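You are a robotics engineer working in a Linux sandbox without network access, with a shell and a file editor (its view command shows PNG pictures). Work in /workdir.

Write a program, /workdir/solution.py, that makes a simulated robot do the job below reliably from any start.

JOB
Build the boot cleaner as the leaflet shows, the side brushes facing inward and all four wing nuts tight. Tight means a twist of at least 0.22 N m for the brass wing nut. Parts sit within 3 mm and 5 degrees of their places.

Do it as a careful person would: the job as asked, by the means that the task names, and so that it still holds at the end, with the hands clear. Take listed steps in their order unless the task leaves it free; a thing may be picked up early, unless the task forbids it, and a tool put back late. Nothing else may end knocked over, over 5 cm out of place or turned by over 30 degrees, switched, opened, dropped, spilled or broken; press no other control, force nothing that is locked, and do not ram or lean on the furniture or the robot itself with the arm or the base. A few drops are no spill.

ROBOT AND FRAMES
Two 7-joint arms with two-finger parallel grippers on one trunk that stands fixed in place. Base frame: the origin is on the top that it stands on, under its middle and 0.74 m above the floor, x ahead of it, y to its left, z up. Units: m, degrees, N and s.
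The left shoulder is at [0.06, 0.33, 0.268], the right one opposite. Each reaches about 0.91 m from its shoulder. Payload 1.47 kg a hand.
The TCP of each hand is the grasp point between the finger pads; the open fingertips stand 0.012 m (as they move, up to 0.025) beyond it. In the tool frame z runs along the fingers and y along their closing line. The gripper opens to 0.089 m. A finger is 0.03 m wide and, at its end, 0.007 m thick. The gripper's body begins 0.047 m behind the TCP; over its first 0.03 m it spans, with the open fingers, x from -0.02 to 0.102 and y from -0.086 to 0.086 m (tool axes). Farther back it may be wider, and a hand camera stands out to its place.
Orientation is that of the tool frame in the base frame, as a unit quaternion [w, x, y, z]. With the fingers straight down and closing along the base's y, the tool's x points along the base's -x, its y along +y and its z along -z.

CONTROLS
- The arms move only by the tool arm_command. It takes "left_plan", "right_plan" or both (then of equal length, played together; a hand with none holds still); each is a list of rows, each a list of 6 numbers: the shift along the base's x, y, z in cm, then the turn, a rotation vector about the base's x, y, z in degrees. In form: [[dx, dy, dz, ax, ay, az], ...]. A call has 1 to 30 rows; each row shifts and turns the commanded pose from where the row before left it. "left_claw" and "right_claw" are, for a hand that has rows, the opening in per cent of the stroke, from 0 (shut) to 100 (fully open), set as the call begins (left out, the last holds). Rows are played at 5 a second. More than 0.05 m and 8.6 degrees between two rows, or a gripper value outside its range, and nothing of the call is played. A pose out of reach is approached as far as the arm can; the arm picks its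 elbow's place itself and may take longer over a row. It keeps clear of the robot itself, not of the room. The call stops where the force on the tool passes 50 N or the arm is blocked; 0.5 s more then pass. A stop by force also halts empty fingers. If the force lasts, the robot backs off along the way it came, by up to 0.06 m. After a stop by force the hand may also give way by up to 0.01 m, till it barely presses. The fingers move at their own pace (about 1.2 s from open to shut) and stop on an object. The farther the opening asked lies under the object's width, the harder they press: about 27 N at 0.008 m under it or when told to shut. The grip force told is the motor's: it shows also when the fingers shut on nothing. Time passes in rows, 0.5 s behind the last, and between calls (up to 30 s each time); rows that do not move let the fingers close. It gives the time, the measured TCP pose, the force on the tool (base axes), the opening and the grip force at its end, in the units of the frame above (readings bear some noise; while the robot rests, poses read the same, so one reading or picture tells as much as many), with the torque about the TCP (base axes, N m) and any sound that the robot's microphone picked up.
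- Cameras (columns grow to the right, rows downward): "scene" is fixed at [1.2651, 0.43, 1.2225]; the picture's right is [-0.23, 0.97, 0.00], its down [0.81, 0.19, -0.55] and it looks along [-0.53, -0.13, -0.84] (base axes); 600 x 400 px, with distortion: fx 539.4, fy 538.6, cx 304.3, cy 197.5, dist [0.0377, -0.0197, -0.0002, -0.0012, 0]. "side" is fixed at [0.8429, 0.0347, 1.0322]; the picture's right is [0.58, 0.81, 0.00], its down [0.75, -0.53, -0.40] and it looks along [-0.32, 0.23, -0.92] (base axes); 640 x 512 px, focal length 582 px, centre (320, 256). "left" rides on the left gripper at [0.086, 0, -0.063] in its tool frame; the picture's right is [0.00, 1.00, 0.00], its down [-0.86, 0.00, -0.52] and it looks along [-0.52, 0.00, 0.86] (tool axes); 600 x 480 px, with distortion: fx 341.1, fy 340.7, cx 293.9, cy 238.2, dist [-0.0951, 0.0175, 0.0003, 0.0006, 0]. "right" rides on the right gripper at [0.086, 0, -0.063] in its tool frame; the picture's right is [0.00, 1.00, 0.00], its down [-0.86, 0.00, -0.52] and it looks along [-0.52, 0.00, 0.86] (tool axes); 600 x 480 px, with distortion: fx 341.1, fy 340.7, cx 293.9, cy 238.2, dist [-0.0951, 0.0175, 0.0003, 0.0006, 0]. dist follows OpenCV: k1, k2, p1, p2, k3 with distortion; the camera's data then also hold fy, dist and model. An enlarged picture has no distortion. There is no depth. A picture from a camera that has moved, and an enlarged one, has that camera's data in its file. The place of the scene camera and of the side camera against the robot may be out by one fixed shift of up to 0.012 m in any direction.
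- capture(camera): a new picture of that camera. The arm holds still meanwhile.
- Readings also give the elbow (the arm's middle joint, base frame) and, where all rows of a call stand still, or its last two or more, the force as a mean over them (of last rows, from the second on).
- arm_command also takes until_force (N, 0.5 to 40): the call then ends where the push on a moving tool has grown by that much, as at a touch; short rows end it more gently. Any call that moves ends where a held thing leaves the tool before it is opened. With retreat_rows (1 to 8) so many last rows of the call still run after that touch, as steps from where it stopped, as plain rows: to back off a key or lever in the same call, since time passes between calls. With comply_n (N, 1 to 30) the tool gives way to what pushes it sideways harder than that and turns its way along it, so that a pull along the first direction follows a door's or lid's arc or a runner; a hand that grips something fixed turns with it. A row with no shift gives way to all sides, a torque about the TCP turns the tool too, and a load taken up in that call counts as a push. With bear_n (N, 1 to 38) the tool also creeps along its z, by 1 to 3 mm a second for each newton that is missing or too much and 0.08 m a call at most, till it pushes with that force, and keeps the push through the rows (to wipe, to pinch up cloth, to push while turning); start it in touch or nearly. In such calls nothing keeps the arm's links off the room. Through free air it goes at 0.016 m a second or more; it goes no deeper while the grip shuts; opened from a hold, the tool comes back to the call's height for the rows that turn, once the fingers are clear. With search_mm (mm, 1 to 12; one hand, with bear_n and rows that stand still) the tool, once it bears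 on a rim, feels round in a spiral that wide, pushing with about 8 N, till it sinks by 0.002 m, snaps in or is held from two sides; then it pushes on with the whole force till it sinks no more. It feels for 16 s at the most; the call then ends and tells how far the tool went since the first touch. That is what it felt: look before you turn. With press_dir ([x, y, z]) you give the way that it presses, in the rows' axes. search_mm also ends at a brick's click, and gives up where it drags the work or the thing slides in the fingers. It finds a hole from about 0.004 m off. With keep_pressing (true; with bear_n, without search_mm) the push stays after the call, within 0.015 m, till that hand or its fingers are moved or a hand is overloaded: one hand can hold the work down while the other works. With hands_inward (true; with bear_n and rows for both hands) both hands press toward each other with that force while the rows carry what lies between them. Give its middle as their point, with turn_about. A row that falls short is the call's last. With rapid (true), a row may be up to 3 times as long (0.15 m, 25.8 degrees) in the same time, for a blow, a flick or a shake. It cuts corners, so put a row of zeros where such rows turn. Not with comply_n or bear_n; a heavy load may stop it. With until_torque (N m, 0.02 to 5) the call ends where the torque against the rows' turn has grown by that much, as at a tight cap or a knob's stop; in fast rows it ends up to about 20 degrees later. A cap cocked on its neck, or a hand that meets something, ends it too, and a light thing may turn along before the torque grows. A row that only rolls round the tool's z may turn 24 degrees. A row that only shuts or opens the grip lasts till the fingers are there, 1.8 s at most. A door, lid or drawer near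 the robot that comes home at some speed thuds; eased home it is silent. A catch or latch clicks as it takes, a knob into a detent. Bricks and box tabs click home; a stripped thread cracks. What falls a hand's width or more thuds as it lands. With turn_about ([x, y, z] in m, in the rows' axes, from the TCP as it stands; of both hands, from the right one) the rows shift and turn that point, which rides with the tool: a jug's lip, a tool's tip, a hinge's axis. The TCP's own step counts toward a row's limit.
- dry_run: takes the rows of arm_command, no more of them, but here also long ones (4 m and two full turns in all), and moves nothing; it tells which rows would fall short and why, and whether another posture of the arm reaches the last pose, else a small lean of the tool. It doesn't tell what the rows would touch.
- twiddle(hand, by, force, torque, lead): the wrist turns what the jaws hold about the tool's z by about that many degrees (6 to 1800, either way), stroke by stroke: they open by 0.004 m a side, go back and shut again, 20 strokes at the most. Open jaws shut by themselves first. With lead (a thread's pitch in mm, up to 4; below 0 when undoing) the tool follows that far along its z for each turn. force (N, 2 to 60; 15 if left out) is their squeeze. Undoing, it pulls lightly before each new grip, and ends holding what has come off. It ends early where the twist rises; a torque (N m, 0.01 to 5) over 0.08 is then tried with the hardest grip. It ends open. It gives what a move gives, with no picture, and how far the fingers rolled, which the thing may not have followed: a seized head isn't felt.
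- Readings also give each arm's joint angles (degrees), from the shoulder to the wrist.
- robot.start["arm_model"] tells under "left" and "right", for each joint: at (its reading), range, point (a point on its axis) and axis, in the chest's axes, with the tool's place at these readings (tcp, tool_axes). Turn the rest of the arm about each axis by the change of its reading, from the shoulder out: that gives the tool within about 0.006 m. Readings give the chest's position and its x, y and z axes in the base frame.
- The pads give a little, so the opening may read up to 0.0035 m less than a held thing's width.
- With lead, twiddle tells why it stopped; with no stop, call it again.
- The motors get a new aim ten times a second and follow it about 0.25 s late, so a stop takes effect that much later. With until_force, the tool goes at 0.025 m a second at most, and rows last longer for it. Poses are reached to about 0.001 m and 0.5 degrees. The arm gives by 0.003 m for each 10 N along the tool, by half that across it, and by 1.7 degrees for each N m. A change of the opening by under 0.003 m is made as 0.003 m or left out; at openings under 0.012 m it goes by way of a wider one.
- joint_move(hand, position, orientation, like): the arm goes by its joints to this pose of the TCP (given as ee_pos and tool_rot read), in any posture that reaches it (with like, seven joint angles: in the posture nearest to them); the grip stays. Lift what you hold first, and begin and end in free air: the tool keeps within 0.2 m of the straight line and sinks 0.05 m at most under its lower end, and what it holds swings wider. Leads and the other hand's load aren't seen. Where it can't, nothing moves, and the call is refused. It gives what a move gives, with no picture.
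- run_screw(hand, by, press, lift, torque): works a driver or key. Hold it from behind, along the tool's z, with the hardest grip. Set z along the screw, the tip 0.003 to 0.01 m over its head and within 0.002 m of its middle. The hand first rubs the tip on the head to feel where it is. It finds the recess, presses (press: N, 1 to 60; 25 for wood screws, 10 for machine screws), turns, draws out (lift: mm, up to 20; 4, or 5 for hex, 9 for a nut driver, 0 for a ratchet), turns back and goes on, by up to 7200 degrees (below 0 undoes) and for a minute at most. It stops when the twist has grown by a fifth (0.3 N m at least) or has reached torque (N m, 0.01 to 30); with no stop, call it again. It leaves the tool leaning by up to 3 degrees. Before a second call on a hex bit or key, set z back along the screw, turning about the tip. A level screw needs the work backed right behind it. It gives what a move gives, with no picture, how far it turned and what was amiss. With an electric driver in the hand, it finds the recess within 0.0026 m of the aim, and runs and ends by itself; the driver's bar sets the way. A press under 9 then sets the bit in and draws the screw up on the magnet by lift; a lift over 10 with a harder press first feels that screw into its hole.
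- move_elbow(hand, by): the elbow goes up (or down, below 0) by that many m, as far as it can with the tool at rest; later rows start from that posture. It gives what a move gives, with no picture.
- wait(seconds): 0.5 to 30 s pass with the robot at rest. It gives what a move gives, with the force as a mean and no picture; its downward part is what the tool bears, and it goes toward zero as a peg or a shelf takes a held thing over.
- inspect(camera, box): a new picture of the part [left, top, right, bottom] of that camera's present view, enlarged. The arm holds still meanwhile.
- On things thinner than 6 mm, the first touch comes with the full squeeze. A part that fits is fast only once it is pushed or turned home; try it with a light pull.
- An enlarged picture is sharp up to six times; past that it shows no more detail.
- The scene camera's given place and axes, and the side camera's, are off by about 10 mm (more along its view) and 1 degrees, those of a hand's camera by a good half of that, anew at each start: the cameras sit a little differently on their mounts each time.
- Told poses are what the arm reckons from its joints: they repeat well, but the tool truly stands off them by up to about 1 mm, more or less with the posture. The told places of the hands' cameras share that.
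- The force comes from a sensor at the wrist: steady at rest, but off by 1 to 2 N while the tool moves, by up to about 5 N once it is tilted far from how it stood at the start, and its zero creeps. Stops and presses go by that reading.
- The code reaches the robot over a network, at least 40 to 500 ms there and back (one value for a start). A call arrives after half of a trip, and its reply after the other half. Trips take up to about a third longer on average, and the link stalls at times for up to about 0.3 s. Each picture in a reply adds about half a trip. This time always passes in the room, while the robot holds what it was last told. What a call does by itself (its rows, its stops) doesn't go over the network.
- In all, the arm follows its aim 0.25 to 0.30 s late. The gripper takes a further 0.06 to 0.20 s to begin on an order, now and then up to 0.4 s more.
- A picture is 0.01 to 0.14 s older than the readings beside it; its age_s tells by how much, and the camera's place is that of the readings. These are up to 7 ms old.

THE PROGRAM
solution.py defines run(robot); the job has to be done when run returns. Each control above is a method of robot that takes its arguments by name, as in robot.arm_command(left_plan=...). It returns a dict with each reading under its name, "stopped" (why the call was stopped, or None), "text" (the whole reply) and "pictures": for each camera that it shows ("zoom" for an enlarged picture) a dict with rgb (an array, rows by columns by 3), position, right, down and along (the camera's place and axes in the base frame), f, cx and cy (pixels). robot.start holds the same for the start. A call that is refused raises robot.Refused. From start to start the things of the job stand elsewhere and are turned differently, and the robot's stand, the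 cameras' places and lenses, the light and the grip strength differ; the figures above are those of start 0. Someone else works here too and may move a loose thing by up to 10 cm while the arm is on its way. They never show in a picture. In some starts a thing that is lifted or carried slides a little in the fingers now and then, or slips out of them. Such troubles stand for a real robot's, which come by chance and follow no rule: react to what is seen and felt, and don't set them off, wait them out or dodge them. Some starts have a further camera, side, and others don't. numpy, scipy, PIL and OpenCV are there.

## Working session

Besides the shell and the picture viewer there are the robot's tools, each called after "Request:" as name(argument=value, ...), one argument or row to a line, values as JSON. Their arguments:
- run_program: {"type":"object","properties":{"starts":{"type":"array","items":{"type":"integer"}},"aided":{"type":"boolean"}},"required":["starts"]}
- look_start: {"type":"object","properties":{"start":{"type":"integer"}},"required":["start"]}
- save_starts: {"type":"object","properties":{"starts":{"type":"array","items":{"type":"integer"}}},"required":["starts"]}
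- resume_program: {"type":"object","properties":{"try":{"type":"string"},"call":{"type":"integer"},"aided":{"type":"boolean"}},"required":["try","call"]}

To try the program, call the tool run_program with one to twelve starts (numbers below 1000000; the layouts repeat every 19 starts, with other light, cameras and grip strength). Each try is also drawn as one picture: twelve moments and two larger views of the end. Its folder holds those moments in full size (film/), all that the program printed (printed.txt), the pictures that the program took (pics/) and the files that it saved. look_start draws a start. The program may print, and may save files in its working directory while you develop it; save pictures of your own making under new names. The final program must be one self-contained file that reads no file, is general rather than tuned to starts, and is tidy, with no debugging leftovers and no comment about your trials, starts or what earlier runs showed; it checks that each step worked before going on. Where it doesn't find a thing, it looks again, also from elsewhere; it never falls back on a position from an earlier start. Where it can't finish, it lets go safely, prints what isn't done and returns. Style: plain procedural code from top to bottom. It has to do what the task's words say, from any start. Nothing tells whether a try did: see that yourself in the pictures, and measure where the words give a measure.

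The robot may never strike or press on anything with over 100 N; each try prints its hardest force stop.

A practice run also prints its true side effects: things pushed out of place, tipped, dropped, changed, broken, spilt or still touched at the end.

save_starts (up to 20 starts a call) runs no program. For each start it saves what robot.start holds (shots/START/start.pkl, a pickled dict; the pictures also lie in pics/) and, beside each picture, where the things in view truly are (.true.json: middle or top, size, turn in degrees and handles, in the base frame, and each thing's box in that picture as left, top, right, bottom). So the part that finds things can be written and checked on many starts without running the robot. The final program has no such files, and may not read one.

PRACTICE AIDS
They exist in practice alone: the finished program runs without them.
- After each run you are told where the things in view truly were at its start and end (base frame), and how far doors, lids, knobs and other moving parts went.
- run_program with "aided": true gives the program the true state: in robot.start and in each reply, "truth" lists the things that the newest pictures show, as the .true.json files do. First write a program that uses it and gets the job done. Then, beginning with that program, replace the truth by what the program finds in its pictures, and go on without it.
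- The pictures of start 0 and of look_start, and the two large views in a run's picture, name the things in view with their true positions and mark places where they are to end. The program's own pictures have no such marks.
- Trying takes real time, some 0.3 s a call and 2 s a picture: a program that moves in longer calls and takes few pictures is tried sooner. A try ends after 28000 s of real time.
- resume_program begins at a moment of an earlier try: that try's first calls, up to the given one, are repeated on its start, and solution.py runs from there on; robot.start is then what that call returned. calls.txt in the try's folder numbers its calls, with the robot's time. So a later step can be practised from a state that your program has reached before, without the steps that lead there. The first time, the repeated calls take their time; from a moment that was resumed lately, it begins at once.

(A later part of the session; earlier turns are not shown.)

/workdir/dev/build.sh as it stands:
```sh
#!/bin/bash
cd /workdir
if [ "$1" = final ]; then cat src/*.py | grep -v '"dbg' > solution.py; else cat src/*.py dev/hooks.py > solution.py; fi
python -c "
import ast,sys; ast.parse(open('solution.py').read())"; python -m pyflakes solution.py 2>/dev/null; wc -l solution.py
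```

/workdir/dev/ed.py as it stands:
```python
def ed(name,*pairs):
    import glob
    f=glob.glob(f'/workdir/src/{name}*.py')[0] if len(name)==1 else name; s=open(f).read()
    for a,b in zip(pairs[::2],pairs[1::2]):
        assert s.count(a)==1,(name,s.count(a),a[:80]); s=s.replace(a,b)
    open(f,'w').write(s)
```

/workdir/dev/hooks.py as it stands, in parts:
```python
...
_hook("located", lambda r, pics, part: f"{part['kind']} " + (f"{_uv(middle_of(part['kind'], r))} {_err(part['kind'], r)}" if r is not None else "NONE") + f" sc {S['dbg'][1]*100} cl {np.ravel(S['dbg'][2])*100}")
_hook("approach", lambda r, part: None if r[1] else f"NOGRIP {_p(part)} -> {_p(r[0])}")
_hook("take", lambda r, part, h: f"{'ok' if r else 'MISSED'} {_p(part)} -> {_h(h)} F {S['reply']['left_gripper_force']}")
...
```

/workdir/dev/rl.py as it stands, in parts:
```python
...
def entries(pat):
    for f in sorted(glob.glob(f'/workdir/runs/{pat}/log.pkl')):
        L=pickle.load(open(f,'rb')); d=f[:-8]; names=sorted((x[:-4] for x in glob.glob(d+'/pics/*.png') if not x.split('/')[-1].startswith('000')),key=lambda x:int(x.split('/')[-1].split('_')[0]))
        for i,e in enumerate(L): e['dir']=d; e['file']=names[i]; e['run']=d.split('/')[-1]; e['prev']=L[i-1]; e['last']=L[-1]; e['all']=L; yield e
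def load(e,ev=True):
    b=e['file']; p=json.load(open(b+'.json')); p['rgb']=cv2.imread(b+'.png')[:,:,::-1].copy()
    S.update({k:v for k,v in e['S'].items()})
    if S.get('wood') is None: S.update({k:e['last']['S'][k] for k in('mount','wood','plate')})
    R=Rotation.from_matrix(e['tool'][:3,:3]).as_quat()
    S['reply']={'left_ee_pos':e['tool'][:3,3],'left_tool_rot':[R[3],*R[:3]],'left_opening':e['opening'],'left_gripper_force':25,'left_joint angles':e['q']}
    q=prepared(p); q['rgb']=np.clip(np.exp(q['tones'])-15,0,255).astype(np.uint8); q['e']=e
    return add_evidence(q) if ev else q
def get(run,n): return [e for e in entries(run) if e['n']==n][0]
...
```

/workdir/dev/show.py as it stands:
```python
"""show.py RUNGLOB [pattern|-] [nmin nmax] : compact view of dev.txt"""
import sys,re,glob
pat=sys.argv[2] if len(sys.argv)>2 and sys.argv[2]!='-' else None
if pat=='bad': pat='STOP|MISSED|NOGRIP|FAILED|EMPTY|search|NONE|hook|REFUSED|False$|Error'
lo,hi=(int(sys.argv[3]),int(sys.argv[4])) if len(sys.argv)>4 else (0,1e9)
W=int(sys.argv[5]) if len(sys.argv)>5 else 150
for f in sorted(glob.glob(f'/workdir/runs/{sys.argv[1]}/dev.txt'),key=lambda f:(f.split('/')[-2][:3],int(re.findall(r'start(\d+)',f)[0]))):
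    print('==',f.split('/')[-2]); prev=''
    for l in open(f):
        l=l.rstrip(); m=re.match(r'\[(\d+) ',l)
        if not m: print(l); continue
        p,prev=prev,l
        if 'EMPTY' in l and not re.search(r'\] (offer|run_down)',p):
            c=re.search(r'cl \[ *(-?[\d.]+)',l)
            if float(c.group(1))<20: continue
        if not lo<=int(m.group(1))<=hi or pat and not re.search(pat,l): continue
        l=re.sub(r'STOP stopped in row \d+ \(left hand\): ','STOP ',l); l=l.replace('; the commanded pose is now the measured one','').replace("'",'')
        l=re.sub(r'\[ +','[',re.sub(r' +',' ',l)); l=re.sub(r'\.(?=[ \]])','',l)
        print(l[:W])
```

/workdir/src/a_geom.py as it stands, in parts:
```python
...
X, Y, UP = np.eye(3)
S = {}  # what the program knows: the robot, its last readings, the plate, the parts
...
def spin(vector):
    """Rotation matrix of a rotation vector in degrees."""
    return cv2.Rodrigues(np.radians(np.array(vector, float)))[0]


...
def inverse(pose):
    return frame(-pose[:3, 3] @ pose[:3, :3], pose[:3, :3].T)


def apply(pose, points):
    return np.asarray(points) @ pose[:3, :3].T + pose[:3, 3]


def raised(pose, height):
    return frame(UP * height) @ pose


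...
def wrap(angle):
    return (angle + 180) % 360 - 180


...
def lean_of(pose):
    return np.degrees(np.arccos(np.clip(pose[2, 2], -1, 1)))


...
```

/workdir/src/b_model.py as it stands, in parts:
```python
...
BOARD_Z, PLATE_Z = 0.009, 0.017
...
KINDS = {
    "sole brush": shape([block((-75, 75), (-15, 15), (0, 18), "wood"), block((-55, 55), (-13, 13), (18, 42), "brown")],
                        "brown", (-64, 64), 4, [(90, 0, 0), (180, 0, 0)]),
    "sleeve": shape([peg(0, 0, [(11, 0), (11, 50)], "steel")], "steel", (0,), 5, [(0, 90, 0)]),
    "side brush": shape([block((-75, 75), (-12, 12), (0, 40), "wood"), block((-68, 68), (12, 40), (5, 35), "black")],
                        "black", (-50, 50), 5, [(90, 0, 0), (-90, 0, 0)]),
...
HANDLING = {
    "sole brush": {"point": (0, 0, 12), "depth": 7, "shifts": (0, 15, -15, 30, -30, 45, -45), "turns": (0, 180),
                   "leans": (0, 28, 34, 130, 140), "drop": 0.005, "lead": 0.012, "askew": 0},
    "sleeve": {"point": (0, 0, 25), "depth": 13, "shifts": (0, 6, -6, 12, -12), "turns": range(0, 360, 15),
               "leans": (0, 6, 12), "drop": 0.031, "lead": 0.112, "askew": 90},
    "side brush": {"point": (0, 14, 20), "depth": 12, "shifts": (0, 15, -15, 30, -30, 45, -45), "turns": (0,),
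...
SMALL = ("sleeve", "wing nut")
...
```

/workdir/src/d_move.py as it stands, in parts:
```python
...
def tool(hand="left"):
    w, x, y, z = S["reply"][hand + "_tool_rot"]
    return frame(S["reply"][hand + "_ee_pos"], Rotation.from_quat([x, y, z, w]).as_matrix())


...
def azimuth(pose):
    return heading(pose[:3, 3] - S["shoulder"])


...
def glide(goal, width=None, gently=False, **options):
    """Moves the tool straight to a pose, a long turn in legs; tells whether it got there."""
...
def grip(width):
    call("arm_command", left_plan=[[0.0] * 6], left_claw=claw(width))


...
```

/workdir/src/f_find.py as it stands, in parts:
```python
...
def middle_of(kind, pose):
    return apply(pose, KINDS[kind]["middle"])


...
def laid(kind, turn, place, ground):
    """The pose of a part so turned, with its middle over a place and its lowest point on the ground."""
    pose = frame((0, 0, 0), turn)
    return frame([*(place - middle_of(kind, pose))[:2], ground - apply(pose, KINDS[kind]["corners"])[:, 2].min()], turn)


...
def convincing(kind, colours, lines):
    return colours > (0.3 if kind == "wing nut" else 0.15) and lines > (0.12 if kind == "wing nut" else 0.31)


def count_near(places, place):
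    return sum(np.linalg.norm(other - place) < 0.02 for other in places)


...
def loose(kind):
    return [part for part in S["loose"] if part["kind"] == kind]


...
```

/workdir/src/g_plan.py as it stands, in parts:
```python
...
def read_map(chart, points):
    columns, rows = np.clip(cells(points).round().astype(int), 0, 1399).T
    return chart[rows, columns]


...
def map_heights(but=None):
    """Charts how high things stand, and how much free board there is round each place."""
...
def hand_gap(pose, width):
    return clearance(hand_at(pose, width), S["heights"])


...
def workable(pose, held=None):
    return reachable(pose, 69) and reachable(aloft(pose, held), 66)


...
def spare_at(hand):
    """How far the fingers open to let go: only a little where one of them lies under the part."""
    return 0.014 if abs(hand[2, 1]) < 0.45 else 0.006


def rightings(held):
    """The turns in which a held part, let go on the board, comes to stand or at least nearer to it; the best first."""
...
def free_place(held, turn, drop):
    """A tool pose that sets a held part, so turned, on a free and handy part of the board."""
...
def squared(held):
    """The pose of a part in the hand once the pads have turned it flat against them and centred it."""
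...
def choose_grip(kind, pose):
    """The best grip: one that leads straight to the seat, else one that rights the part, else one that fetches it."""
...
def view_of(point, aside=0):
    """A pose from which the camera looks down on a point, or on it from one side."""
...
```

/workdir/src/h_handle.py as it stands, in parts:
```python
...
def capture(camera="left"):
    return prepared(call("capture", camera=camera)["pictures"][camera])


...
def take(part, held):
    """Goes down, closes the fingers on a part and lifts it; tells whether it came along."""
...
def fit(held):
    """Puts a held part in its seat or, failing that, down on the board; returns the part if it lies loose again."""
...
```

```bash
cd /workdir; cp -r src tmp/src_bak8; cd dev; python - <<'E'
from ed import ed
ed('h',
'''def approach(part):
    """Finds a part afresh from above, then from close by; returns it, and its grip with the hand over it."""
    kind, middle = part["kind"], middle_of(part["kind"], part["pose"])
    view = view_of(middle)
''','''def approach(part, failures):
    """Finds a part afresh, from another side after each failure; returns it, and its grip with the hand over it."""
    kind, middle = part["kind"], middle_of(part["kind"], part["pose"])
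    view = view_of(middle, (0, 70, -70, 35, -35)[failures % 5])
    view = view_of(middle) if view is None else view
''',
'''        part, held = approach(part)
''','''        part, held = approach(part, count_near(tried, place))
''',
'''    kind = held["kind"]
    turns = [(turn, 0.004) for turn in rightings(held)] + [((held["tool"] @ held["pose"])[:3, :3], 0.012)]
''','''    kind, lay = held["kind"], (held["tool"] @ held["pose"])[:3, :3]
    turns = [(turn, 0.004) for turn in rightings(held)] + [(lay, 0.012)]
    if kind == "wing nut" and abs(lay[2, 0]) > 0.5:
        turns.insert(-1, (lay @ spin(UP * np.degrees(np.arctan(lay[2, 1] / lay[2, 0]))), 0.012))
''',
'''    part = {"kind": kind, "pose": tool() @ held["pose"]}
    glide(raised(tool(), 0.0007 + 0.007 * abs(tool()[2, 1])))
    grip(held["width"] + spare_at(tool()))
''','''    part, width = {"kind": kind, "pose": tool() @ held["pose"]}, held["width"] + spare_at(tool())
    glide(raised(tool(), 0.0007 + np.clip(-hand_gap(tool(), width), 0, 0.007 * abs(tool()[2, 1]))))
    grip(width)
''')
ed('f','''    seen = all(convincing(kind, colours + 2 * max(lines - 0.55, 0), lines) for colours, lines in shown)
''','''    plain = 0.35 if kind == "wing nut" else 0.55  # lines this clear make up for colours lost in glare
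    seen = all(convincing(kind, colours + 2 * max(lines - plain, 0), lines) for colours, lines in shown)
''')
ed('g','''        lift = max(0, 0.002 - min([gap, *gaps]))
''','''        lift = max(0, (0.001 if rolled else 0.002) - min([gap, *gaps]))
''')
E
grep -n '"approach"' hooks.py; sed -i 's/_hook("approach", lambda r, part:/_hook("approach", lambda r, part, n:/' hooks.py; cd ..
python - <<'E'
import pickle
L=pickle.load(open('runs/031_start174/log.pkl','rb'))
print([(e['n'],e['stack'][:2]) for e in L if 100<e['n']<200])
E
cat > tmp/body1.txt <<'E'
p=min(loose("sole brush"),key=lambda o:np.linalg.norm((o["pose"]-tool())[:2,3])); p,h=approach(p,0); take(p,h); p=fit(h); p,h=approach(p,0); print(lean_of(p["pose"]))
E
python dev/resume.py '031_start174' "$(cat tmp/body1.txt)" 116,140,167,173
```

```text
61:_hook("approach", lambda r, part: None if r[1] else f"NOGRIP {_p(part)} -> {_p(r[0])}")
[(111, ['capture', 'look']), (116, ['capture', 'look']), (136, ['capture', 'look']), (140, ['capture', 'look']), (161, ['capture', 'look']), (167, ['capture', 'look']), (173, ['capture', 'look']), (198, ['capture', 'look'])]
```

Request:
resume_program(
  try="031_start174",
  call=116,
)

```text
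start 174: the program ran to its end; ended at 251 s after 34 calls; force stops 0; side effects: none; picture: runs/033_start174/film.png
truly, at the start (base frame, m): sole brush middle [0.385, 0.223, 0.03], turned 45.0 degrees; sole brush middle [0.292, 0.207, 0.03], turned 48.0 degrees; sole brush middle [0.654, 0.491, 0.03], turned 45.0 degrees; sole brush middle [0.698, 0.535, 0.03], turned 45.0 degrees; side brush middle [0.291, 0.128, 0.029], turned 45.0 degrees; top rail middle [0.243, 0.08, 0.021], turned 45.0 degrees; side brush middle [0.706, 0.624, 0.029], turned -125.0 degrees; top rail middle [0.797, 0.634, 0.021], turned 45.0 degrees; spacer sleeve middle [0.559, 0.204, 0.034], turned 142.0 degrees; spacer sleeve middle [0.431, 0.053, 0.034], turned 88.0 degrees; spacer sleeve middle [0.742, 0.375, 0.034], turned 103.0 degrees; spacer sleeve middle [0.774, 0.453, 0.034], turned -153.0 degrees; brass wing nut middle [0.817, 0.389, 0.017], turned -157.0 degrees; brass wing nut middle [0.521, 0.085, 0.017], turned 173.0 degrees; brass wing nut middle [0.843, 0.435, 0.017], turned 165.0 degrees; brass wing nut middle [0.699, 0.273, 0.017], turned 47.0 degrees
truly, at the end (base frame, m): sole brush middle [0.465, 0.12, 0.03], turned 105.0 degrees; sole brush middle [0.292, 0.207, 0.03], turned 48.0 degrees; sole brush middle [0.654, 0.491, 0.03], turned 45.0 degrees; sole brush middle [0.698, 0.535, 0.03], turned 45.0 degrees; side brush middle [0.291, 0.128, 0.029], turned 45.0 degrees; top rail middle [0.243, 0.08, 0.021], turned 45.0 degrees; side brush middle [0.706, 0.624, 0.029], turned -125.0 degrees; top rail middle [0.797, 0.634, 0.021], turned 45.0 degrees; spacer sleeve middle [0.559, 0.204, 0.034], turned 142.0 degrees; spacer sleeve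 middle [0.431, 0.053, 0.034], turned 88.0 degrees; spacer sleeve middle [0.742, 0.375, 0.034], turned 103.0 degrees; spacer sleeve middle [0.774, 0.453, 0.034], turned -153.0 degrees; brass wing nut middle [0.817, 0.389, 0.017], turned -157.0 degrees; brass wing nut middle [0.521, 0.085, 0.017], turned 173.0 degrees; brass wing nut middle [0.843, 0.435, 0.017], turned 165.0 degrees; brass wing nut middle [0.699, 0.273, 0.017], turned 47.0 degrees
0.0
calls 150 time 250.3 cpu 9
```

Request:
resume_program(
  try="031_start174",
  call=167,
)

```text
start 174: the program ran to its end; ended at 351 s after 41 calls; force stops 0; side effects: none; picture: runs/034_start174/film.png
truly, at the start (base frame, m): sole brush middle [0.385, 0.223, 0.03], turned 45.0 degrees; sole brush middle [0.292, 0.207, 0.03], turned 48.0 degrees; sole brush middle [0.654, 0.491, 0.03], turned 45.0 degrees; sole brush middle [0.698, 0.535, 0.03], turned 45.0 degrees; side brush middle [0.291, 0.128, 0.029], turned 45.0 degrees; top rail middle [0.243, 0.08, 0.021], turned 45.0 degrees; side brush middle [0.706, 0.624, 0.029], turned -125.0 degrees; top rail middle [0.797, 0.634, 0.021], turned 45.0 degrees; spacer sleeve middle [0.559, 0.204, 0.034], turned 142.0 degrees; spacer sleeve middle [0.431, 0.053, 0.034], turned 88.0 degrees; spacer sleeve middle [0.742, 0.375, 0.034], turned 103.0 degrees; spacer sleeve middle [0.774, 0.453, 0.034], turned -153.0 degrees; brass wing nut middle [0.817, 0.389, 0.017], turned -157.0 degrees; brass wing nut middle [0.521, 0.085, 0.017], turned 173.0 degrees; brass wing nut middle [0.843, 0.435, 0.017], turned 165.0 degrees; brass wing nut middle [0.699, 0.273, 0.017], turned 47.0 degrees
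truly, at the end (base frame, m): sole brush middle [0.45, 0.152, 0.026], turned 102.0 degrees; sole brush middle [0.292, 0.207, 0.03], turned 48.0 degrees; sole brush middle [0.654, 0.491, 0.03], turned 45.0 degrees; sole brush middle [0.698, 0.535, 0.03], turned 45.0 degrees; side brush middle [0.291, 0.128, 0.029], turned 45.0 degrees; top rail middle [0.243, 0.08, 0.021], turned 45.0 degrees; side brush middle [0.706, 0.624, 0.029], turned -125.0 degrees; top rail middle [0.797, 0.634, 0.021], turned 45.0 degrees; spacer sleeve middle [0.559, 0.204, 0.034], turned 142.0 degrees; spacer sleeve middle [0.431, 0.053, 0.034], turned 88.0 degrees; spacer sleeve middle [0.742, 0.375, 0.034], turned 103.0 degrees; spacer sleeve middle [0.774, 0.453, 0.034], turned -153.0 degrees; brass wing nut middle [0.817, 0.389, 0.017], turned -157.0 degrees; brass wing nut middle [0.521, 0.085, 0.017], turned 173.0 degrees; brass wing nut middle [0.843, 0.435, 0.017], turned 165.0 degrees; brass wing nut middle [0.699, 0.273, 0.017], turned 47.0 degrees
90.0
calls 208 time 350.8 cpu 11
```

```bash
cd /workdir; python dev/show.py '03[34]_start174' - 0 2000 190
```

```text
== 033_start174
[125 205] located sole brush [-194.5 -86.6 7.3] sc [204.5 200.9] cl [62.5 81 69.6 57.4]
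[130 216] take ok sole brush [-195 -87 7] lean 90 -> pitch -15 roll 0 yaw 38 w 43.2 proper False at [4.3 21 29 ] F 24.0
[130 216] offer FAILED
[136 230] sink 3 left -0.0 at [-208.7 -122.6 33 ]
[139 234] ELBOW [41.1, 70.1, -5.9, 41.6, -13.7, 122.6, 57.8] [0.2849, 0.141, 0.319] [glide, put_down, fit] [-215.4 -155.7 55.3]
[140 236] ELBOW [41.5, 66.6, -6.6, 40.0, -14.6, 127.6, 55.8] [0.281, 0.1431, 0.3371] [glide, put_down, fit] [-215.3 -155.5 105.9]
[140 236] put_down sole brush [-200 -100 17] lean 34 tilt 57
[149 248] located sole brush [-207.4 -114.1 13.2] sc [182.7 168.3] cl [68.8 53.8 63.9 62.5]
== 034_start174
[179 298] located sole brush [-188.5 -88 7.3] sc [176.9 191.6] cl [40.9 70.8 54 58.6]
[184 311] take ok sole brush [-189 -88 7] lean 90 -> pitch -14 roll 8 yaw 31 w 42.8 proper False at [16.4 21 21.1] F 24.5
[184 311] offer FAILED
[191 324] sink 3 left 0.3 at [-219.4 -111.8 33.2]
[194 328] ELBOW [49.8, 65.6, -21.0, 53.0, -3.2, 116.6, 53.8] [0.26, 0.123, 0.3449] [glide, put_down, fit] [-226.3 -145.1 55.1]
[195 330] put_down sole brush [-200 -99 19] lean 34 tilt 57
[207 347] located sole brush [-194.3 -82.7 7.3] sc [183.7 195.1] cl [48.3 75.4 64.3 52 ]
```

```bash
cd /workdir/dev; python - <<'E'
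from ed import ed
ed('b','''# drop: how far it may slide home by itself; lead: how far it goes down its pins or studs; askew: by how much
# the closing pads may have to swivel it.
''','''# room: what a finger under it must then keep from the board; rises: how much shallower it may be taken when it lies;
# drop: how far it may slide home by itself; lead: how far it goes down its pins or studs; askew: by how much
# the closing pads may have to swivel it.
''',
'''"leans": (0, 28, 34, 130, 140), "drop": 0.005, "lead": 0.012, "askew": 0},''','''"leans": (0, 28, 34, 130, 140), "room": 0.002, "rises": (0, 10, 15, 18),
                   "drop": 0.005, "lead": 0.012, "askew": 0},''',
'''"leans": (0, 6, 12), "drop"''','''"leans": (0, 6, 12), "room": 0, "rises": (0,), "drop"''',
'''"leans": (0, 25, 33), "drop": 0.005, "lead": 0.062, "askew": 0},''','''"leans": (0, 25, 33), "room": 0.002, "rises": (0, 8, 12, 18),
                   "drop": 0.005, "lead": 0.062, "askew": 0},''',
'''"leans": (0, 40, 50), "drop"''','''"leans": (0, 40, 50), "room": -0.002, "rises": (0,), "drop"''',
'''"leans": (0, 11, 22, 88), "drop"''','''"leans": (0, 11, 22, 88), "room": 0, "rises": (0,), "drop"''')
ed('g','''[:, 2].min() > -0.002 * (kind not in SMALL)):''','''[:, 2].min() > HANDLING[kind]["room"]):''',
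'''the plainest first: cost, yaw, pitch, roll, shift."""''','''the plainest first: cost, yaw, pitch, roll, shift, rise."""''',
'''    choices = itertools.product(yaws, (0, 15, -15, 30, -30, 38, -38, 45, -45), rolls, HANDLING[kind]["shifts"])
''','''    rises = HANDLING[kind]["rises"] if lean_of(pose) > 45 else (0,)
    choices = itertools.product(yaws, (0, 15, -15, 30, -30, 38, -38, 45, -45), rolls, HANDLING[kind]["shifts"], rises)
''',
'''                   + (wrap(yaw - azimuth(pose)) / 80) ** 2, yaw, pitch, roll, shift / 1000)
                  for (yaw, askew), pitch, roll, shift in choices
''','''                   + (wrap(yaw - azimuth(pose)) / 80) ** 2 + rise / 2, yaw, pitch, roll, shift / 1000, rise / 1000)
                  for (yaw, askew), pitch, roll, shift, rise in choices
''',
'''def grip_on(kind, pose, yaw, pitch, roll, shift):''','''def grip_on(kind, pose, yaw, pitch, roll, shift, rise):''',
'''if usual else 0.014) + tips[:, 2].min()''','''if usual else 0.014 - rise) + tips[:, 2].min()''')
E
cat > ../tmp/t21.py <<'E'
import sys; sys.path.insert(0,'/workdir/dev')
from rl import *
e=get('031_start174',111); load(e,False)
S['loose']=[p for p in S['loose'] if not(p['kind']=='sole brush' and lean_of(p['pose'])>45)]
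rng=np.random.default_rng(1)
for kind,rest in (('sole brush',(90,0,0)),('sole brush',(180,0,0)),('side brush',(90,0,0)),('side brush',(-90,0,0))):
    keep=S['loose']; S['loose']=[p for p in keep if p['kind'] not in('wing nut','sleeve')]
    for u,v in ((-.2,-.12),(0,-.14),(.2,-.13)):
        for yaw in (0,35,180):
            pose=laid(kind,S['plate'][:3,:3]@spin(UP*yaw)@spin(rest),apply(S['plate'],[u,v,0]),BOARD_Z)
            t=time.time(); map_heights(); h=choose_grip(kind,pose)
            if not h: print(kind,rest,u,yaw,None); continue
            h2=dict(h,pose=squared(h)); T=rightings(h2)
            S['reply']['left_ee_pos']=h['tool'][:3,3]
            pl=[free_place(h2,x,0.004) for x in T]
            print(kind,rest,u,yaw,f"pitch {np.degrees(np.arcsin(h['tool'][2,0])):.0f} roll {np.degrees(np.arcsin(h['tool'][2,1])):.0f} w {h['width']*1e3:.0f} z {apply(h['pose'],KINDS[kind]['middle'])[2]*1e3:.0f}",[(round(lean_of(x)),p is not None and round(1e3*hand_gap(p,h['width']+spare_at(p)),1)) for x,p in zip(T,pl)],f'{time.time()-t:.0f}s')
    S['loose']=keep
E
cd /workdir/dev; OMP_NUM_THREADS=1 python ../tmp/t21.py
```

```text
sole brush (90, 0, 0) -0.2 0 None
sole brush (90, 0, 0) -0.2 35 pitch 0 roll 0 w 42 z 28 [(34, np.float64(2.9))] 2s
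sole brush (90, 0, 0) -0.2 180 None
sole brush (90, 0, 0) 0 0 pitch 0 roll 0 w 42 z 28 [(34, np.float64(2.9))] 1s
sole brush (90, 0, 0) 0 35 pitch 0 roll 0 w 42 z 28 [(34, np.float64(2.9))] 1s
sole brush (90, 0, 0) 0 180 pitch 0 roll 0 w 42 z 28 [(34, np.float64(2.9))] 1s
sole brush (90, 0, 0) 0.2 0 pitch 0 roll 0 w 42 z 28 [(34, np.float64(2.9))] 3s
sole brush (90, 0, 0) 0.2 35 pitch 0 roll 0 w 42 z 28 [(34, np.float64(2.9))] 6s
sole brush (90, 0, 0) 0.2 180 pitch 0 roll 0 w 42 z 28 [(34, np.float64(2.9))] 2s
sole brush (180, 0, 0) -0.2 0 pitch 45 roll 0 w 30 z 77 [(130, np.float64(7.2)), (130, False), (140, np.float64(11.8)), (140, np.float64(11.8))] 5s
sole brush (180, 0, 0) -0.2 35 pitch 0 roll 0 w 30 z 21 [(130, np.float64(2.2)), (130, np.float64(2.2)), (140, np.float64(5.8)), (140, np.float64(5.8))] 7s
sole brush (180, 0, 0) -0.2 180 pitch 45 roll 0 w 30 z 77 [(130, False), (130, np.float64(7.2)), (140, np.float64(11.8)), (140, np.float64(11.8))] 5s
sole brush (180, 0, 0) 0 0 pitch 0 roll 0 w 30 z 21 [(130, np.float64(2.2)), (130, np.float64(2.2)), (140, np.float64(5.8)), (140, np.float64(5.8))] 13s
sole brush (180, 0, 0) 0 35 pitch 0 roll 0 w 30 z 21 [(130, np.float64(2.2)), (130, np.float64(2.2)), (140, np.float64(5.8)), (140, np.float64(5.8))] 14s
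sole brush (180, 0, 0) 0 180 pitch 0 roll 0 w 30 z 21 [(130, np.float64(2.2)), (130, np.float64(2.2)), (140, np.float64(5.8)), (140, np.float64(5.8))] 15s
sole brush (180, 0, 0) 0.2 0 pitch 15 roll 0 w 30 z 30 [(130, np.float64(5.4)), (130, np.float64(5.4)), (140, np.float64(0.3)), (140, np.float64(9.6))] 15s
sole brush (180, 0, 0) 0.2 35 pitch 15 roll 0 w 30 z 30 [(130, np.float64(5.4)), (130, np.float64(5.4)), (140, np.float64(0.3)), (140, np.float64(9.6))] 16s
sole brush (180, 0, 0) 0.2 180 pitch 15 roll 0 w 30 z 30 [(130, np.float64(5.4)), (130, np.float64(5.4)), (140, np.float64(9.6)), (140, np.float64(9.6))] 14s
side brush (90, 0, 0) -0.2 0 pitch 38 roll 0 w 30 z 73 [(33, False)] 4s
side brush (90, 0, 0) -0.2 35 pitch -0 roll 8 w 39 z 20 [(33, False)] 3s
side brush (90, 0, 0) -0.2 180 pitch 38 roll 0 w 30 z 73 [(33, np.float64(15.1))] 4s
side brush (90, 0, 0) 0 0 pitch 0 roll 8 w 39 z 20 [(33, False)] 3s
side brush (90, 0, 0) 0 35 pitch 0 roll 8 w 39 z 20 [(33, False)] 3s
side brush (90, 0, 0) 0 180 pitch -0 roll 8 w 39 z 20 [(33, False)] 2s
side brush (90, 0, 0) 0.2 0 pitch 0 roll 8 w 39 z 20 [(33, False)] 2s
side brush (90, 0, 0) 0.2 35 pitch 0 roll 8 w 39 z 20 [(33, False)] 3s
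side brush (90, 0, 0) 0.2 180 pitch -0 roll 8 w 39 z 20 [(33, False)] 2s
side brush (-90, 0, 0) -0.2 0 pitch 30 roll 0 w 40 z 71 [(33, False)] 4s
side brush (-90, 0, 0) -0.2 35 pitch -15 roll 0 w 40 z 40 [(33, False)] 3s
side brush (-90, 0, 0) -0.2 180 pitch 30 roll 0 w 40 z 71 [(33, False)] 4s
side brush (-90, 0, 0) 0 0 pitch 0 roll 0 w 40 z 28 [(33, False)] 2s
side brush (-90, 0, 0) 0 35 pitch 0 roll 0 w 40 z 28 [(33, False)] 2s
side brush (-90, 0, 0) 0 180 pitch 0 roll 0 w 40 z 28 [(33, False)] 2s
side brush (-90, 0, 0) 0.2 0 pitch 15 roll 0 w 40 z 32 [(33, False)] 3s
side brush (-90, 0, 0) 0.2 35 pitch 15 roll 0 w 40 z 32 [(33, False)] 3s
side brush (-90, 0, 0) 0.2 180 pitch 15 roll 0 w 40 z 32 [(33, False)] 3s
```

```bash
cd /workdir/dev; cat > ../tmp/t22.py <<'E'
import sys; sys.path.insert(0,'/workdir/dev')
from rl import *
from collections import Counter
for run in sys.argv[1:]:
  E=[e for e in entries(run) if len(e['S']['fitted'])==8]; e=E[0]; load(e,False)
  S['loose'].remove(loose('side brush')[0])
  for kind,rest in (('side brush',(90,0,0)),('side brush',(-90,0,0))):
    pose=laid(kind,S['plate'][:3,:3]@spin(rest),apply(S['plate'],[-.25,0,0]),BOARD_Z)@np.eye(4)
    pose=laid(kind,S['plate'][:3,:3]@spin(UP*90)@spin(rest),apply(S['plate'],[-.22,0,0]),BOARD_Z)
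    map_heights(); h=choose_grip(kind,pose)
    if not h: print(run,None); continue
    held=dict(h,pose=squared(h)); C=Counter()
    for turn in rightings(held):
        spots = apply(S["plate"], [[u, v, 0] for u in np.arange(-0.36, 0.37, 0.02) for v in np.arange(-0.16, 0.09, 0.02)])
        outline = np.vstack([piece["edges"][::3, :3] for piece in KINDS[kind]["solids"]])
        for spot in spots[read_map(S['room'],spots)>0.025]:
            for yaw in range(0,360,15):
                part=laid(kind, spin(UP * yaw) @ turn, spot, BOARD_Z)
                if read_map(S["room"], apply(part, outline)).min() <= 0.014: continue
                goal=part@inverse(held['pose']); lift = max(0, -hand_gap(goal, held["width"] + spare_at(goal)))
                C['lift' if lift>0.004 else 'ok' if workable(raised(goal,lift),held) else 'reach']+=1
        print(run,rest,round(lean_of(turn)),dict(C),free_place(held,turn,0.004) is not None)
E
OMP_NUM_THREADS=1 python ../tmp/t22.py 031_start174 031_start171 031_start173 031_start176 031_start178 031_start180 031_start183 031_start186
```

```text
031_start174 (90, 0, 0) 33 {'lift': 359, 'reach': 238, 'ok': 42} True
031_start174 (-90, 0, 0) 33 {'reach': 254, 'lift': 364, 'ok': 33} True
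031_start171 (90, 0, 0) 33 {'lift': 408, 'ok': 106, 'reach': 372} True
031_start171 (-90, 0, 0) 33 {'ok': 98, 'lift': 399, 'reach': 391} True
031_start173 (90, 0, 0) 33 {'lift': 356, 'ok': 19, 'reach': 311} True
031_start173 (-90, 0, 0) 33 {'ok': 18, 'lift': 335, 'reach': 326} True
031_start176 (90, 0, 0) 33 {'lift': 398, 'reach': 437, 'ok': 59} True
031_start176 (-90, 0, 0) 33 {'ok': 56, 'lift': 407, 'reach': 442} True
031_start178 (90, 0, 0) 33 {'lift': 383, 'reach': 442, 'ok': 46} True
031_start178 (-90, 0, 0) 33 {'lift': 381, 'ok': 45, 'reach': 440} True
031_start180 (90, 0, 0) 33 {'lift': 320, 'ok': 40, 'reach': 329} True
031_start180 (-90, 0, 0) 33 {'lift': 319, 'reach': 349, 'ok': 20} True
031_start183 (90, 0, 0) 33 {'lift': 376, 'reach': 377, 'ok': 63} True
031_start183 (-90, 0, 0) 33 {'ok': 47, 'lift': 386, 'reach': 386} True
031_start186 (90, 0, 0) 33 {'ok': 60, 'lift': 411, 'reach': 439} True
031_start186 (-90, 0, 0) 33 {'ok': 57, 'lift': 412, 'reach': 451} True
```

```bash
cd /workdir; python dev/resume.py '031_start174' "$(cat tmp/body1.txt)" 116,140,167,173; python - <<'E'
import pickle
for r in (171,176,178):
    L=pickle.load(open(f'runs/031_start{r}/log.pkl','rb'))
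    print(r,[(e['n'],e['stack'][:3]) for e in L if len(e['S']['fitted'])==8][:3])
E
```

```text
171 [(301, ['capture', 'look']), (306, ['capture', 'look', 'approach']), (310, ['capture', 'look', 'approach'])]
176 [(293, ['capture', 'look']), (298, ['capture', 'look', 'approach']), (303, ['capture', 'look', 'approach'])]
178 [(285, ['capture', 'look']), (290, ['capture', 'look', 'approach']), (294, ['capture', 'look', 'approach'])]
```

Request:
resume_program(
  try="031_start174",
  call=167,
)

```text
start 174: the program ran to its end; ended at 345 s after 41 calls; force stops 0; side effects: none; picture: runs/035_start174/film.png
truly, at the start (base frame, m): sole brush middle [0.385, 0.223, 0.03], turned 45.0 degrees; sole brush middle [0.292, 0.207, 0.03], turned 48.0 degrees; sole brush middle [0.654, 0.491, 0.03], turned 45.0 degrees; sole brush middle [0.698, 0.535, 0.03], turned 45.0 degrees; side brush middle [0.291, 0.128, 0.029], turned 45.0 degrees; top rail middle [0.243, 0.08, 0.021], turned 45.0 degrees; side brush middle [0.706, 0.624, 0.029], turned -125.0 degrees; top rail middle [0.797, 0.634, 0.021], turned 45.0 degrees; spacer sleeve middle [0.559, 0.204, 0.034], turned 142.0 degrees; spacer sleeve middle [0.431, 0.053, 0.034], turned 88.0 degrees; spacer sleeve middle [0.742, 0.375, 0.034], turned 103.0 degrees; spacer sleeve middle [0.774, 0.453, 0.034], turned -153.0 degrees; brass wing nut middle [0.817, 0.389, 0.017], turned -157.0 degrees; brass wing nut middle [0.521, 0.085, 0.017], turned 173.0 degrees; brass wing nut middle [0.843, 0.435, 0.017], turned 165.0 degrees; brass wing nut middle [0.699, 0.273, 0.017], turned 47.0 degrees
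truly, at the end (base frame, m): sole brush middle [0.452, 0.15, 0.026], turned 103.0 degrees; sole brush middle [0.292, 0.207, 0.03], turned 48.0 degrees; sole brush middle [0.654, 0.491, 0.03], turned 45.0 degrees; sole brush middle [0.698, 0.535, 0.03], turned 45.0 degrees; side brush middle [0.291, 0.128, 0.029], turned 45.0 degrees; top rail middle [0.243, 0.08, 0.021], turned 45.0 degrees; side brush middle [0.706, 0.624, 0.029], turned -125.0 degrees; top rail middle [0.797, 0.634, 0.021], turned 45.0 degrees; spacer sleeve middle [0.559, 0.204, 0.034], turned 142.0 degrees; spacer sleeve middle [0.431, 0.053, 0.034], turned 88.0 degrees; spacer sleeve middle [0.742, 0.375, 0.034], turned 103.0 degrees; spacer sleeve middle [0.774, 0.453, 0.034], turned -153.0 degrees; brass wing nut middle [0.817, 0.389, 0.017], turned -157.0 degrees; brass wing nut middle [0.521, 0.085, 0.017], turned 173.0 degrees; brass wing nut middle [0.843, 0.435, 0.017], turned 165.0 degrees; brass wing nut middle [0.699, 0.273, 0.017], turned 47.0 degrees
90.0
calls 208 time 344.7 cpu 7
```

Request:
resume_program(
  try="031_start174",
  call=116,
)

```text
start 174: the program ran to its end; ended at 250 s after 37 calls; force stops 0; side effects: none; picture: runs/036_start174/film.png
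truly, at the start (base frame, m): sole brush middle [0.385, 0.223, 0.03], turned 45.0 degrees; sole brush middle [0.292, 0.207, 0.03], turned 48.0 degrees; sole brush middle [0.654, 0.491, 0.03], turned 45.0 degrees; sole brush middle [0.698, 0.535, 0.03], turned 45.0 degrees; side brush middle [0.291, 0.128, 0.029], turned 45.0 degrees; top rail middle [0.243, 0.08, 0.021], turned 45.0 degrees; side brush middle [0.706, 0.624, 0.029], turned -125.0 degrees; top rail middle [0.797, 0.634, 0.021], turned 45.0 degrees; spacer sleeve middle [0.559, 0.204, 0.034], turned 142.0 degrees; spacer sleeve middle [0.431, 0.053, 0.034], turned 88.0 degrees; spacer sleeve middle [0.742, 0.375, 0.034], turned 103.0 degrees; spacer sleeve middle [0.774, 0.453, 0.034], turned -153.0 degrees; brass wing nut middle [0.817, 0.389, 0.017], turned -157.0 degrees; brass wing nut middle [0.521, 0.085, 0.017], turned 173.0 degrees; brass wing nut middle [0.843, 0.435, 0.017], turned 165.0 degrees; brass wing nut middle [0.699, 0.273, 0.017], turned 47.0 degrees
truly, at the end (base frame, m): sole brush middle [0.464, 0.121, 0.03], turned 105.0 degrees; sole brush middle [0.292, 0.207, 0.03], turned 48.0 degrees; sole brush middle [0.654, 0.491, 0.03], turned 45.0 degrees; sole brush middle [0.698, 0.535, 0.03], turned 45.0 degrees; side brush middle [0.291, 0.128, 0.029], turned 45.0 degrees; top rail middle [0.243, 0.08, 0.021], turned 45.0 degrees; side brush middle [0.706, 0.624, 0.029], turned -125.0 degrees; top rail middle [0.797, 0.634, 0.021], turned 45.0 degrees; spacer sleeve middle [0.559, 0.204, 0.034], turned 142.0 degrees; spacer sleeve middle [0.431, 0.053, 0.034], turned 88.0 degrees; spacer sleeve middle [0.742, 0.375, 0.034], turned 103.0 degrees; spacer sleeve middle [0.774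, 0.453, 0.034], turned -153.0 degrees; brass wing nut middle [0.817, 0.389, 0.017], turned -157.0 degrees; brass wing nut middle [0.521, 0.085, 0.017], turned 173.0 degrees; brass wing nut middle [0.843, 0.435, 0.017], turned 165.0 degrees; brass wing nut middle [0.699, 0.273, 0.017], turned 47.0 degrees
8.537736462515939e-07
calls 153 time 249.9 cpu 7
```

```bash
cd /workdir; python dev/show.py '03[56]_start174' - 0 2000 190
```

```text
== 035_start174
[178 296] located sole brush [-188.9 -88 7.3] sc [191.5 190.2] cl [53.3 72.2 52.8 66.2]
[185 307] take ok sole brush [-189 -88 7] lean 90 -> pitch 0 roll 0 yaw 31 w 42.4 proper False at [0.5 21 27.9] F 22.2
[185 307] offer FAILED
[192 321] touch [sink, put_down, fit] [-211.4 -119.8 34 ] F [-2.8, -0.3, 2.3] M -0.34
[193 322] touch [sink, put_down, fit] [-211.4 -119.8 34 ] F [-2.9, -0.2, 2.1] M -0.34
[193 322] sink 3 left 4.0 at [-211.4 -119.8 34 ]
[197 328] put_down sole brush [-199 -100 19] lean 34 tilt 56
[207 342] located sole brush [-195.6 -84.8 7.3] sc [205.4 204.2] cl [60.7 78.3 64.3 64.6]
== 036_start174
[125 204] located sole brush [-194.1 -86.6 7.3] sc [198.6 195.3] cl [62.7 80.9 63.8 54.4]
[132 216] take ok sole brush [-194 -87 7] lean 90 -> pitch -0 roll 0 yaw 38 w 43.2 proper False at [0.1 21 28 ] F 25.1
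[132 216] offer FAILED
[138 228] touch [sink, put_down, fit] [-211.3 -120 31.6] F [-2.6, -0.4, 2.2] M -0.28
[139 230] touch [sink, put_down, fit] [-211.4 -120.1 31.6] F [-2.3, -0.2, 2.3] M -0.29
[139 230] sink 3 left 1.3 at [-211.4 -120.1 31.6]
[143 236] put_down sole brush [-200 -100 16] lean 34 tilt 56
[152 248] located sole brush [-207.1 -113.1 13.2] sc [180.8 172 ] cl [62.8 52.4 65.7 64.1]
```

```bash
cd /workdir; cat > solution.py <<'E'
import numpy as np, cv2
from scipy.spatial.transform import Rotation
def run(robot):
    r=robot.start
    def shot():
        robot.capture(camera='left')
    def mv(rows,**k):
        a=robot.arm_command(left_plan=rows,**k); print(a['left_ee_pos'],a['left_ft_force'],a['left_moment'],a['left_opening'],bool(a['stopped']))
    w,x,y,z=r['left_tool_rot']; R=Rotation.from_quat([x,y,z,w]).as_matrix(); print(r['left_ee_pos'],r['left_opening'],R[2],r['left_ft_force'])
    shot()
    mv([[0,0,0.5,0,0,0]])
    for i in range(6): mv([[0,0,-0.15,0,0,0]])
    shot()
    mv([[0,0,0.07,0,0,0]])
    mv([[0]*6],left_claw=(0.0424+0.006)/0.000888); shot()
    mv([[*(-4*R[:,2]).tolist(),0,0,0]]); shot()
E
```

```text
(no output)
```

Request:
resume_program(
  try="035_start174",
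  call=26,
)

```text
start 174: the program ran to its end; ended at 50 s after 14 calls; force stops 0; side effects: none; picture: runs/037_start174/film.png
truly, at the start (base frame, m): sole brush middle [0.385, 0.223, 0.03], turned 45.0 degrees; sole brush middle [0.292, 0.207, 0.03], turned 48.0 degrees; sole brush middle [0.654, 0.491, 0.03], turned 45.0 degrees; sole brush middle [0.698, 0.535, 0.03], turned 45.0 degrees; side brush middle [0.291, 0.128, 0.029], turned 45.0 degrees; top rail middle [0.243, 0.08, 0.021], turned 45.0 degrees; side brush middle [0.706, 0.624, 0.029], turned -125.0 degrees; top rail middle [0.797, 0.634, 0.021], turned 45.0 degrees; spacer sleeve middle [0.559, 0.204, 0.034], turned 142.0 degrees; spacer sleeve middle [0.431, 0.053, 0.034], turned 88.0 degrees; spacer sleeve middle [0.742, 0.375, 0.034], turned 103.0 degrees; spacer sleeve middle [0.774, 0.453, 0.034], turned -153.0 degrees; brass wing nut middle [0.817, 0.389, 0.017], turned -157.0 degrees; brass wing nut middle [0.521, 0.085, 0.017], turned 173.0 degrees; brass wing nut middle [0.843, 0.435, 0.017], turned 165.0 degrees; brass wing nut middle [0.699, 0.273, 0.017], turned 47.0 degrees
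truly, at the end (base frame, m): sole brush middle [0.385, 0.223, 0.03], turned 45.0 degrees; sole brush middle [0.292, 0.207, 0.03], turned 48.0 degrees; sole brush middle [0.654, 0.491, 0.03], turned 45.0 degrees; sole brush middle [0.698, 0.535, 0.03], turned 45.0 degrees; side brush middle [0.291, 0.128, 0.029], turned 45.0 degrees; top rail middle [0.243, 0.08, 0.021], turned 45.0 degrees; side brush middle [0.706, 0.624, 0.029], turned -125.0 degrees; top rail middle [0.797, 0.634, 0.021], turned 45.0 degrees; spacer sleeve middle [0.559, 0.204, 0.034], turned 142.0 degrees; spacer sleeve middle [0.431, 0.053, 0.034], turned 88.0 degrees; spacer sleeve middle [0.742, 0.375, 0.034], turned 103.0 degrees; spacer sleeve middle [0.774, 0.453, 0.034], turned -153.0 degrees; brass wing nut middle [0.817, 0.389, 0.017], turned -157.0 degrees; brass wing nut middle [0.521, 0.085, 0.017], turned 173.0 degrees; brass wing nut middle [0.843, 0.435, 0.017], turned 165.0 degrees; brass wing nut middle [0.699, 0.273, 0.017], turned 47.0 degrees
[0.3745, 0.1183, 0.3007] 0.0888 [ 3.41998408e-01 -1.28015874e-04 -9.39700523e-01] [0.7, 0.7, -0.1]
[0.3748, 0.1188, 0.3052] [0.7, 0.8, 0.1] [-0.11, 0.1, -0.05] 0.0888 False
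[0.375, 0.1186, 0.3041] [0.8, 0.8, -0.3] [-0.13, 0.1, -0.05] 0.0888 False
[0.3751, 0.1183, 0.3018] [0.7, 0.8, 0.1] [-0.11, 0.11, -0.05] 0.0888 False
[0.3751, 0.1185, 0.3009] [0.8, 0.8, -0.1] [-0.12, 0.11, -0.06] 0.0888 False
[0.3749, 0.1184, 0.2997] [0.9, 0.8, -0.2] [-0.12, 0.12, -0.06] 0.0888 False
[0.3749, 0.1184, 0.2976] [1.2, 0.7, -0.2] [-0.12, 0.17, -0.06] 0.0888 False
[0.3749, 0.1184, 0.2966] [1.0, 0.9, 0.0] [-0.13, 0.15, -0.06] 0.0888 False
[0.3749, 0.1185, 0.2967] [0.9, 0.9, 0.0] [-0.13, 0.13, -0.06] 0.0888 False
[0.3749, 0.1185, 0.2967] [1.0, 0.8, 0.2] [-0.11, 0.15, -0.06] 0.0488 False
[0.365, 0.1287, 0.3347] [1.1, 0.7, -0.1] [-0.11, 0.15, -0.06] 0.0488 False
```

```bash
cd /workdir; sed -n 1,60p runs/035_start174/calls.txt | cut -c1-100 | (head -4; echo; tail -22)
```

```text
1 2.5 s arm_command
2 4.0 s arm_command
3 4.3 s capture
4 6.8 s arm_command
```

Request:
resume_program(
  try="035_start174",
  call=193,
)

```text
start 174: the program ran to its end; ended at 336 s after 14 calls; force stops 0; side effects: none; picture: runs/038_start174/film.png
truly, at the start (base frame, m): sole brush middle [0.385, 0.223, 0.03], turned 45.0 degrees; sole brush middle [0.292, 0.207, 0.03], turned 48.0 degrees; sole brush middle [0.654, 0.491, 0.03], turned 45.0 degrees; sole brush middle [0.698, 0.535, 0.03], turned 45.0 degrees; side brush middle [0.291, 0.128, 0.029], turned 45.0 degrees; top rail middle [0.243, 0.08, 0.021], turned 45.0 degrees; side brush middle [0.706, 0.624, 0.029], turned -125.0 degrees; top rail middle [0.797, 0.634, 0.021], turned 45.0 degrees; spacer sleeve middle [0.559, 0.204, 0.034], turned 142.0 degrees; spacer sleeve middle [0.431, 0.053, 0.034], turned 88.0 degrees; spacer sleeve middle [0.742, 0.375, 0.034], turned 103.0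 degrees; spacer sleeve middle [0.774, 0.453, 0.034], turned -153.0 degrees; brass wing nut middle [0.817, 0.389, 0.017], turned -157.0 degrees; brass wing nut middle [0.521, 0.085, 0.017], turned 173.0 degrees; brass wing nut middle [0.843, 0.435, 0.017], turned 165.0 degrees; brass wing nut middle [0.699, 0.273, 0.017], turned 47.0 degrees
truly, at the end (base frame, m): sole brush middle [0.462, 0.118, 0.03], turned 105.0 degrees; sole brush middle [0.292, 0.207, 0.03], turned 48.0 degrees; sole brush middle [0.654, 0.491, 0.03], turned 45.0 degrees; sole brush middle [0.698, 0.535, 0.03], turned 45.0 degrees; side brush middle [0.291, 0.128, 0.029], turned 45.0 degrees; top rail middle [0.243, 0.08, 0.021], turned 45.0 degrees; side brush middle [0.706, 0.624, 0.029], turned -125.0 degrees; top rail middle [0.797, 0.634, 0.021], turned 45.0 degrees; spacer sleeve middle [0.559, 0.204, 0.034], turned 142.0 degrees; spacer sleeve middle [0.431, 0.053, 0.034], turned 88.0 degrees; spacer sleeve middle [0.742, 0.375, 0.034], turned 104.0 degrees; spacer sleeve middle [0.774, 0.453, 0.034], turned -153.0 degrees; brass wing nut middle [0.817, 0.389, 0.017], turned -157.0 degrees; brass wing nut middle [0.521, 0.085, 0.017], turned 173.0 degrees; brass wing nut middle [0.843, 0.435, 0.017], turned 165.0 degrees; brass wing nut middle [0.699, 0.273, 0.017], turned 47.0 degrees
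[0.4649, 0.1123, 0.0507] 0.0424 [ 0.00205111 -0.83313125 -0.55307152] [-2.9, -0.2, 2.1]
[0.4652, 0.1122, 0.0557] [-2.7, -0.1, 0.7] [-0.21, -0.3, -0.35] 0.0424 False
[0.4652, 0.1123, 0.0546] [-2.9, -0.2, 0.8] [-0.21, -0.32, -0.36] 0.0424 False
[0.4651, 0.1126, 0.053] [-2.6, -0.1, 0.9] [-0.21, -0.28, -0.31] 0.0424 False
[0.465, 0.1124, 0.0507] [-3.1, -0.2, 1.6] [-0.21, -0.28, -0.38] 0.0424 False
[0.465, 0.1123, 0.0506] [-3.1, -0.4, 4.4] [-0.17, -0.24, -0.35] 0.0424 False
[0.4651, 0.1122, 0.0506] [-4.0, -0.4, 7.3] [-0.13, -0.2, -0.38] 0.0424 False
[0.4652, 0.112, 0.0504] [-5.4, -0.1, 11.8] [0.01, -0.14, -0.39] 0.0424 False
[0.4652, 0.1121, 0.0505] [-4.9, 0.0, 9.8] [-0.04, -0.16, -0.36] 0.0424 False
[0.4651, 0.1121, 0.0504] [-3.0, -0.3, 1.8] [-0.21, -0.32, -0.37] 0.0484 False
[0.4729, 0.0802, 0.0691] [-2.8, 0.1, 1.6] [-0.2, -0.29, -0.34] 0.0484 False
```

```bash
cd /workdir; python - <<'E'
import cv2,numpy as np,glob
f=sorted(glob.glob('runs/038_start174/pics/*_left.png'))[-4:]; print(f)
cv2.imwrite('tmp/m.png',np.hstack([cv2.resize(cv2.imread(x),(420,336)) for x in f]))
E
```

```text
['runs/038_start174/pics/233_left.png', 'runs/038_start174/pics/242_left.png', 'runs/038_start174/pics/245_left.png', 'runs/038_start174/pics/247_left.png']
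```

View /workdir/tmp/m.png

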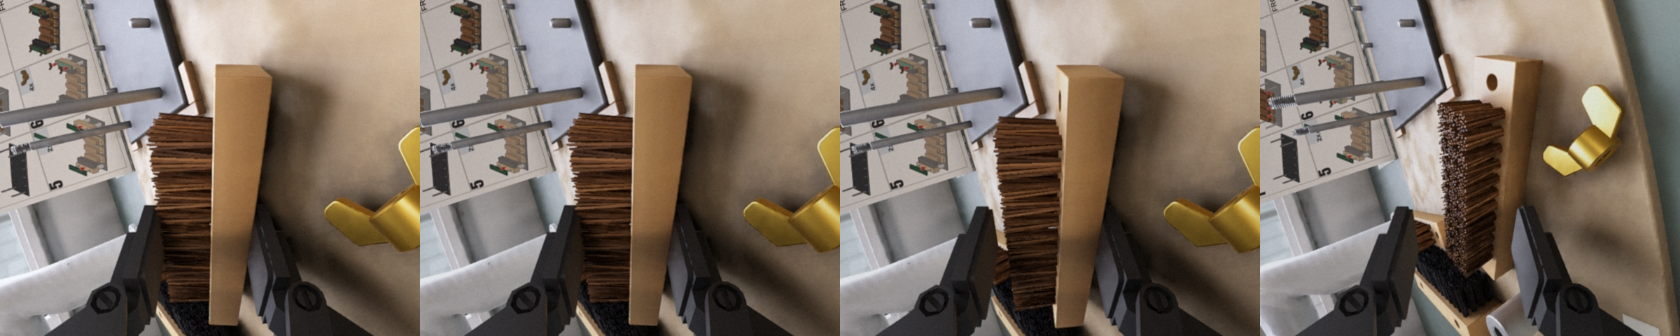

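```bash
cd /workdir; cat > solution.py <<'E'
import numpy as np, cv2
from scipy.spatial.transform import Rotation
def run(robot):
    r=robot.start
    def shot():
        robot.capture(camera='left')
    def mv(rows,**k):
        a=robot.arm_command(left_plan=rows,**k); print(a['left_ee_pos'],a['left_ft_force'],a['left_moment'],a['left_opening'],bool(a['stopped']))
    w,x,y,z=r['left_tool_rot']; R=Rotation.from_quat([x,y,z,w]).as_matrix()
    mv([[0,0,0.07,0,0,0]]); shot()
    mv([[0]*6],left_claw=(0.0424+0.006)/0.000888); shot()
    mv([[*(-0.5*R[:,2]).tolist(),0,0,0]]); shot()
    mv([[*(-3.5*R[:,2]).tolist(),0,0,0]]); shot()
E
```

```text
(no output)
```

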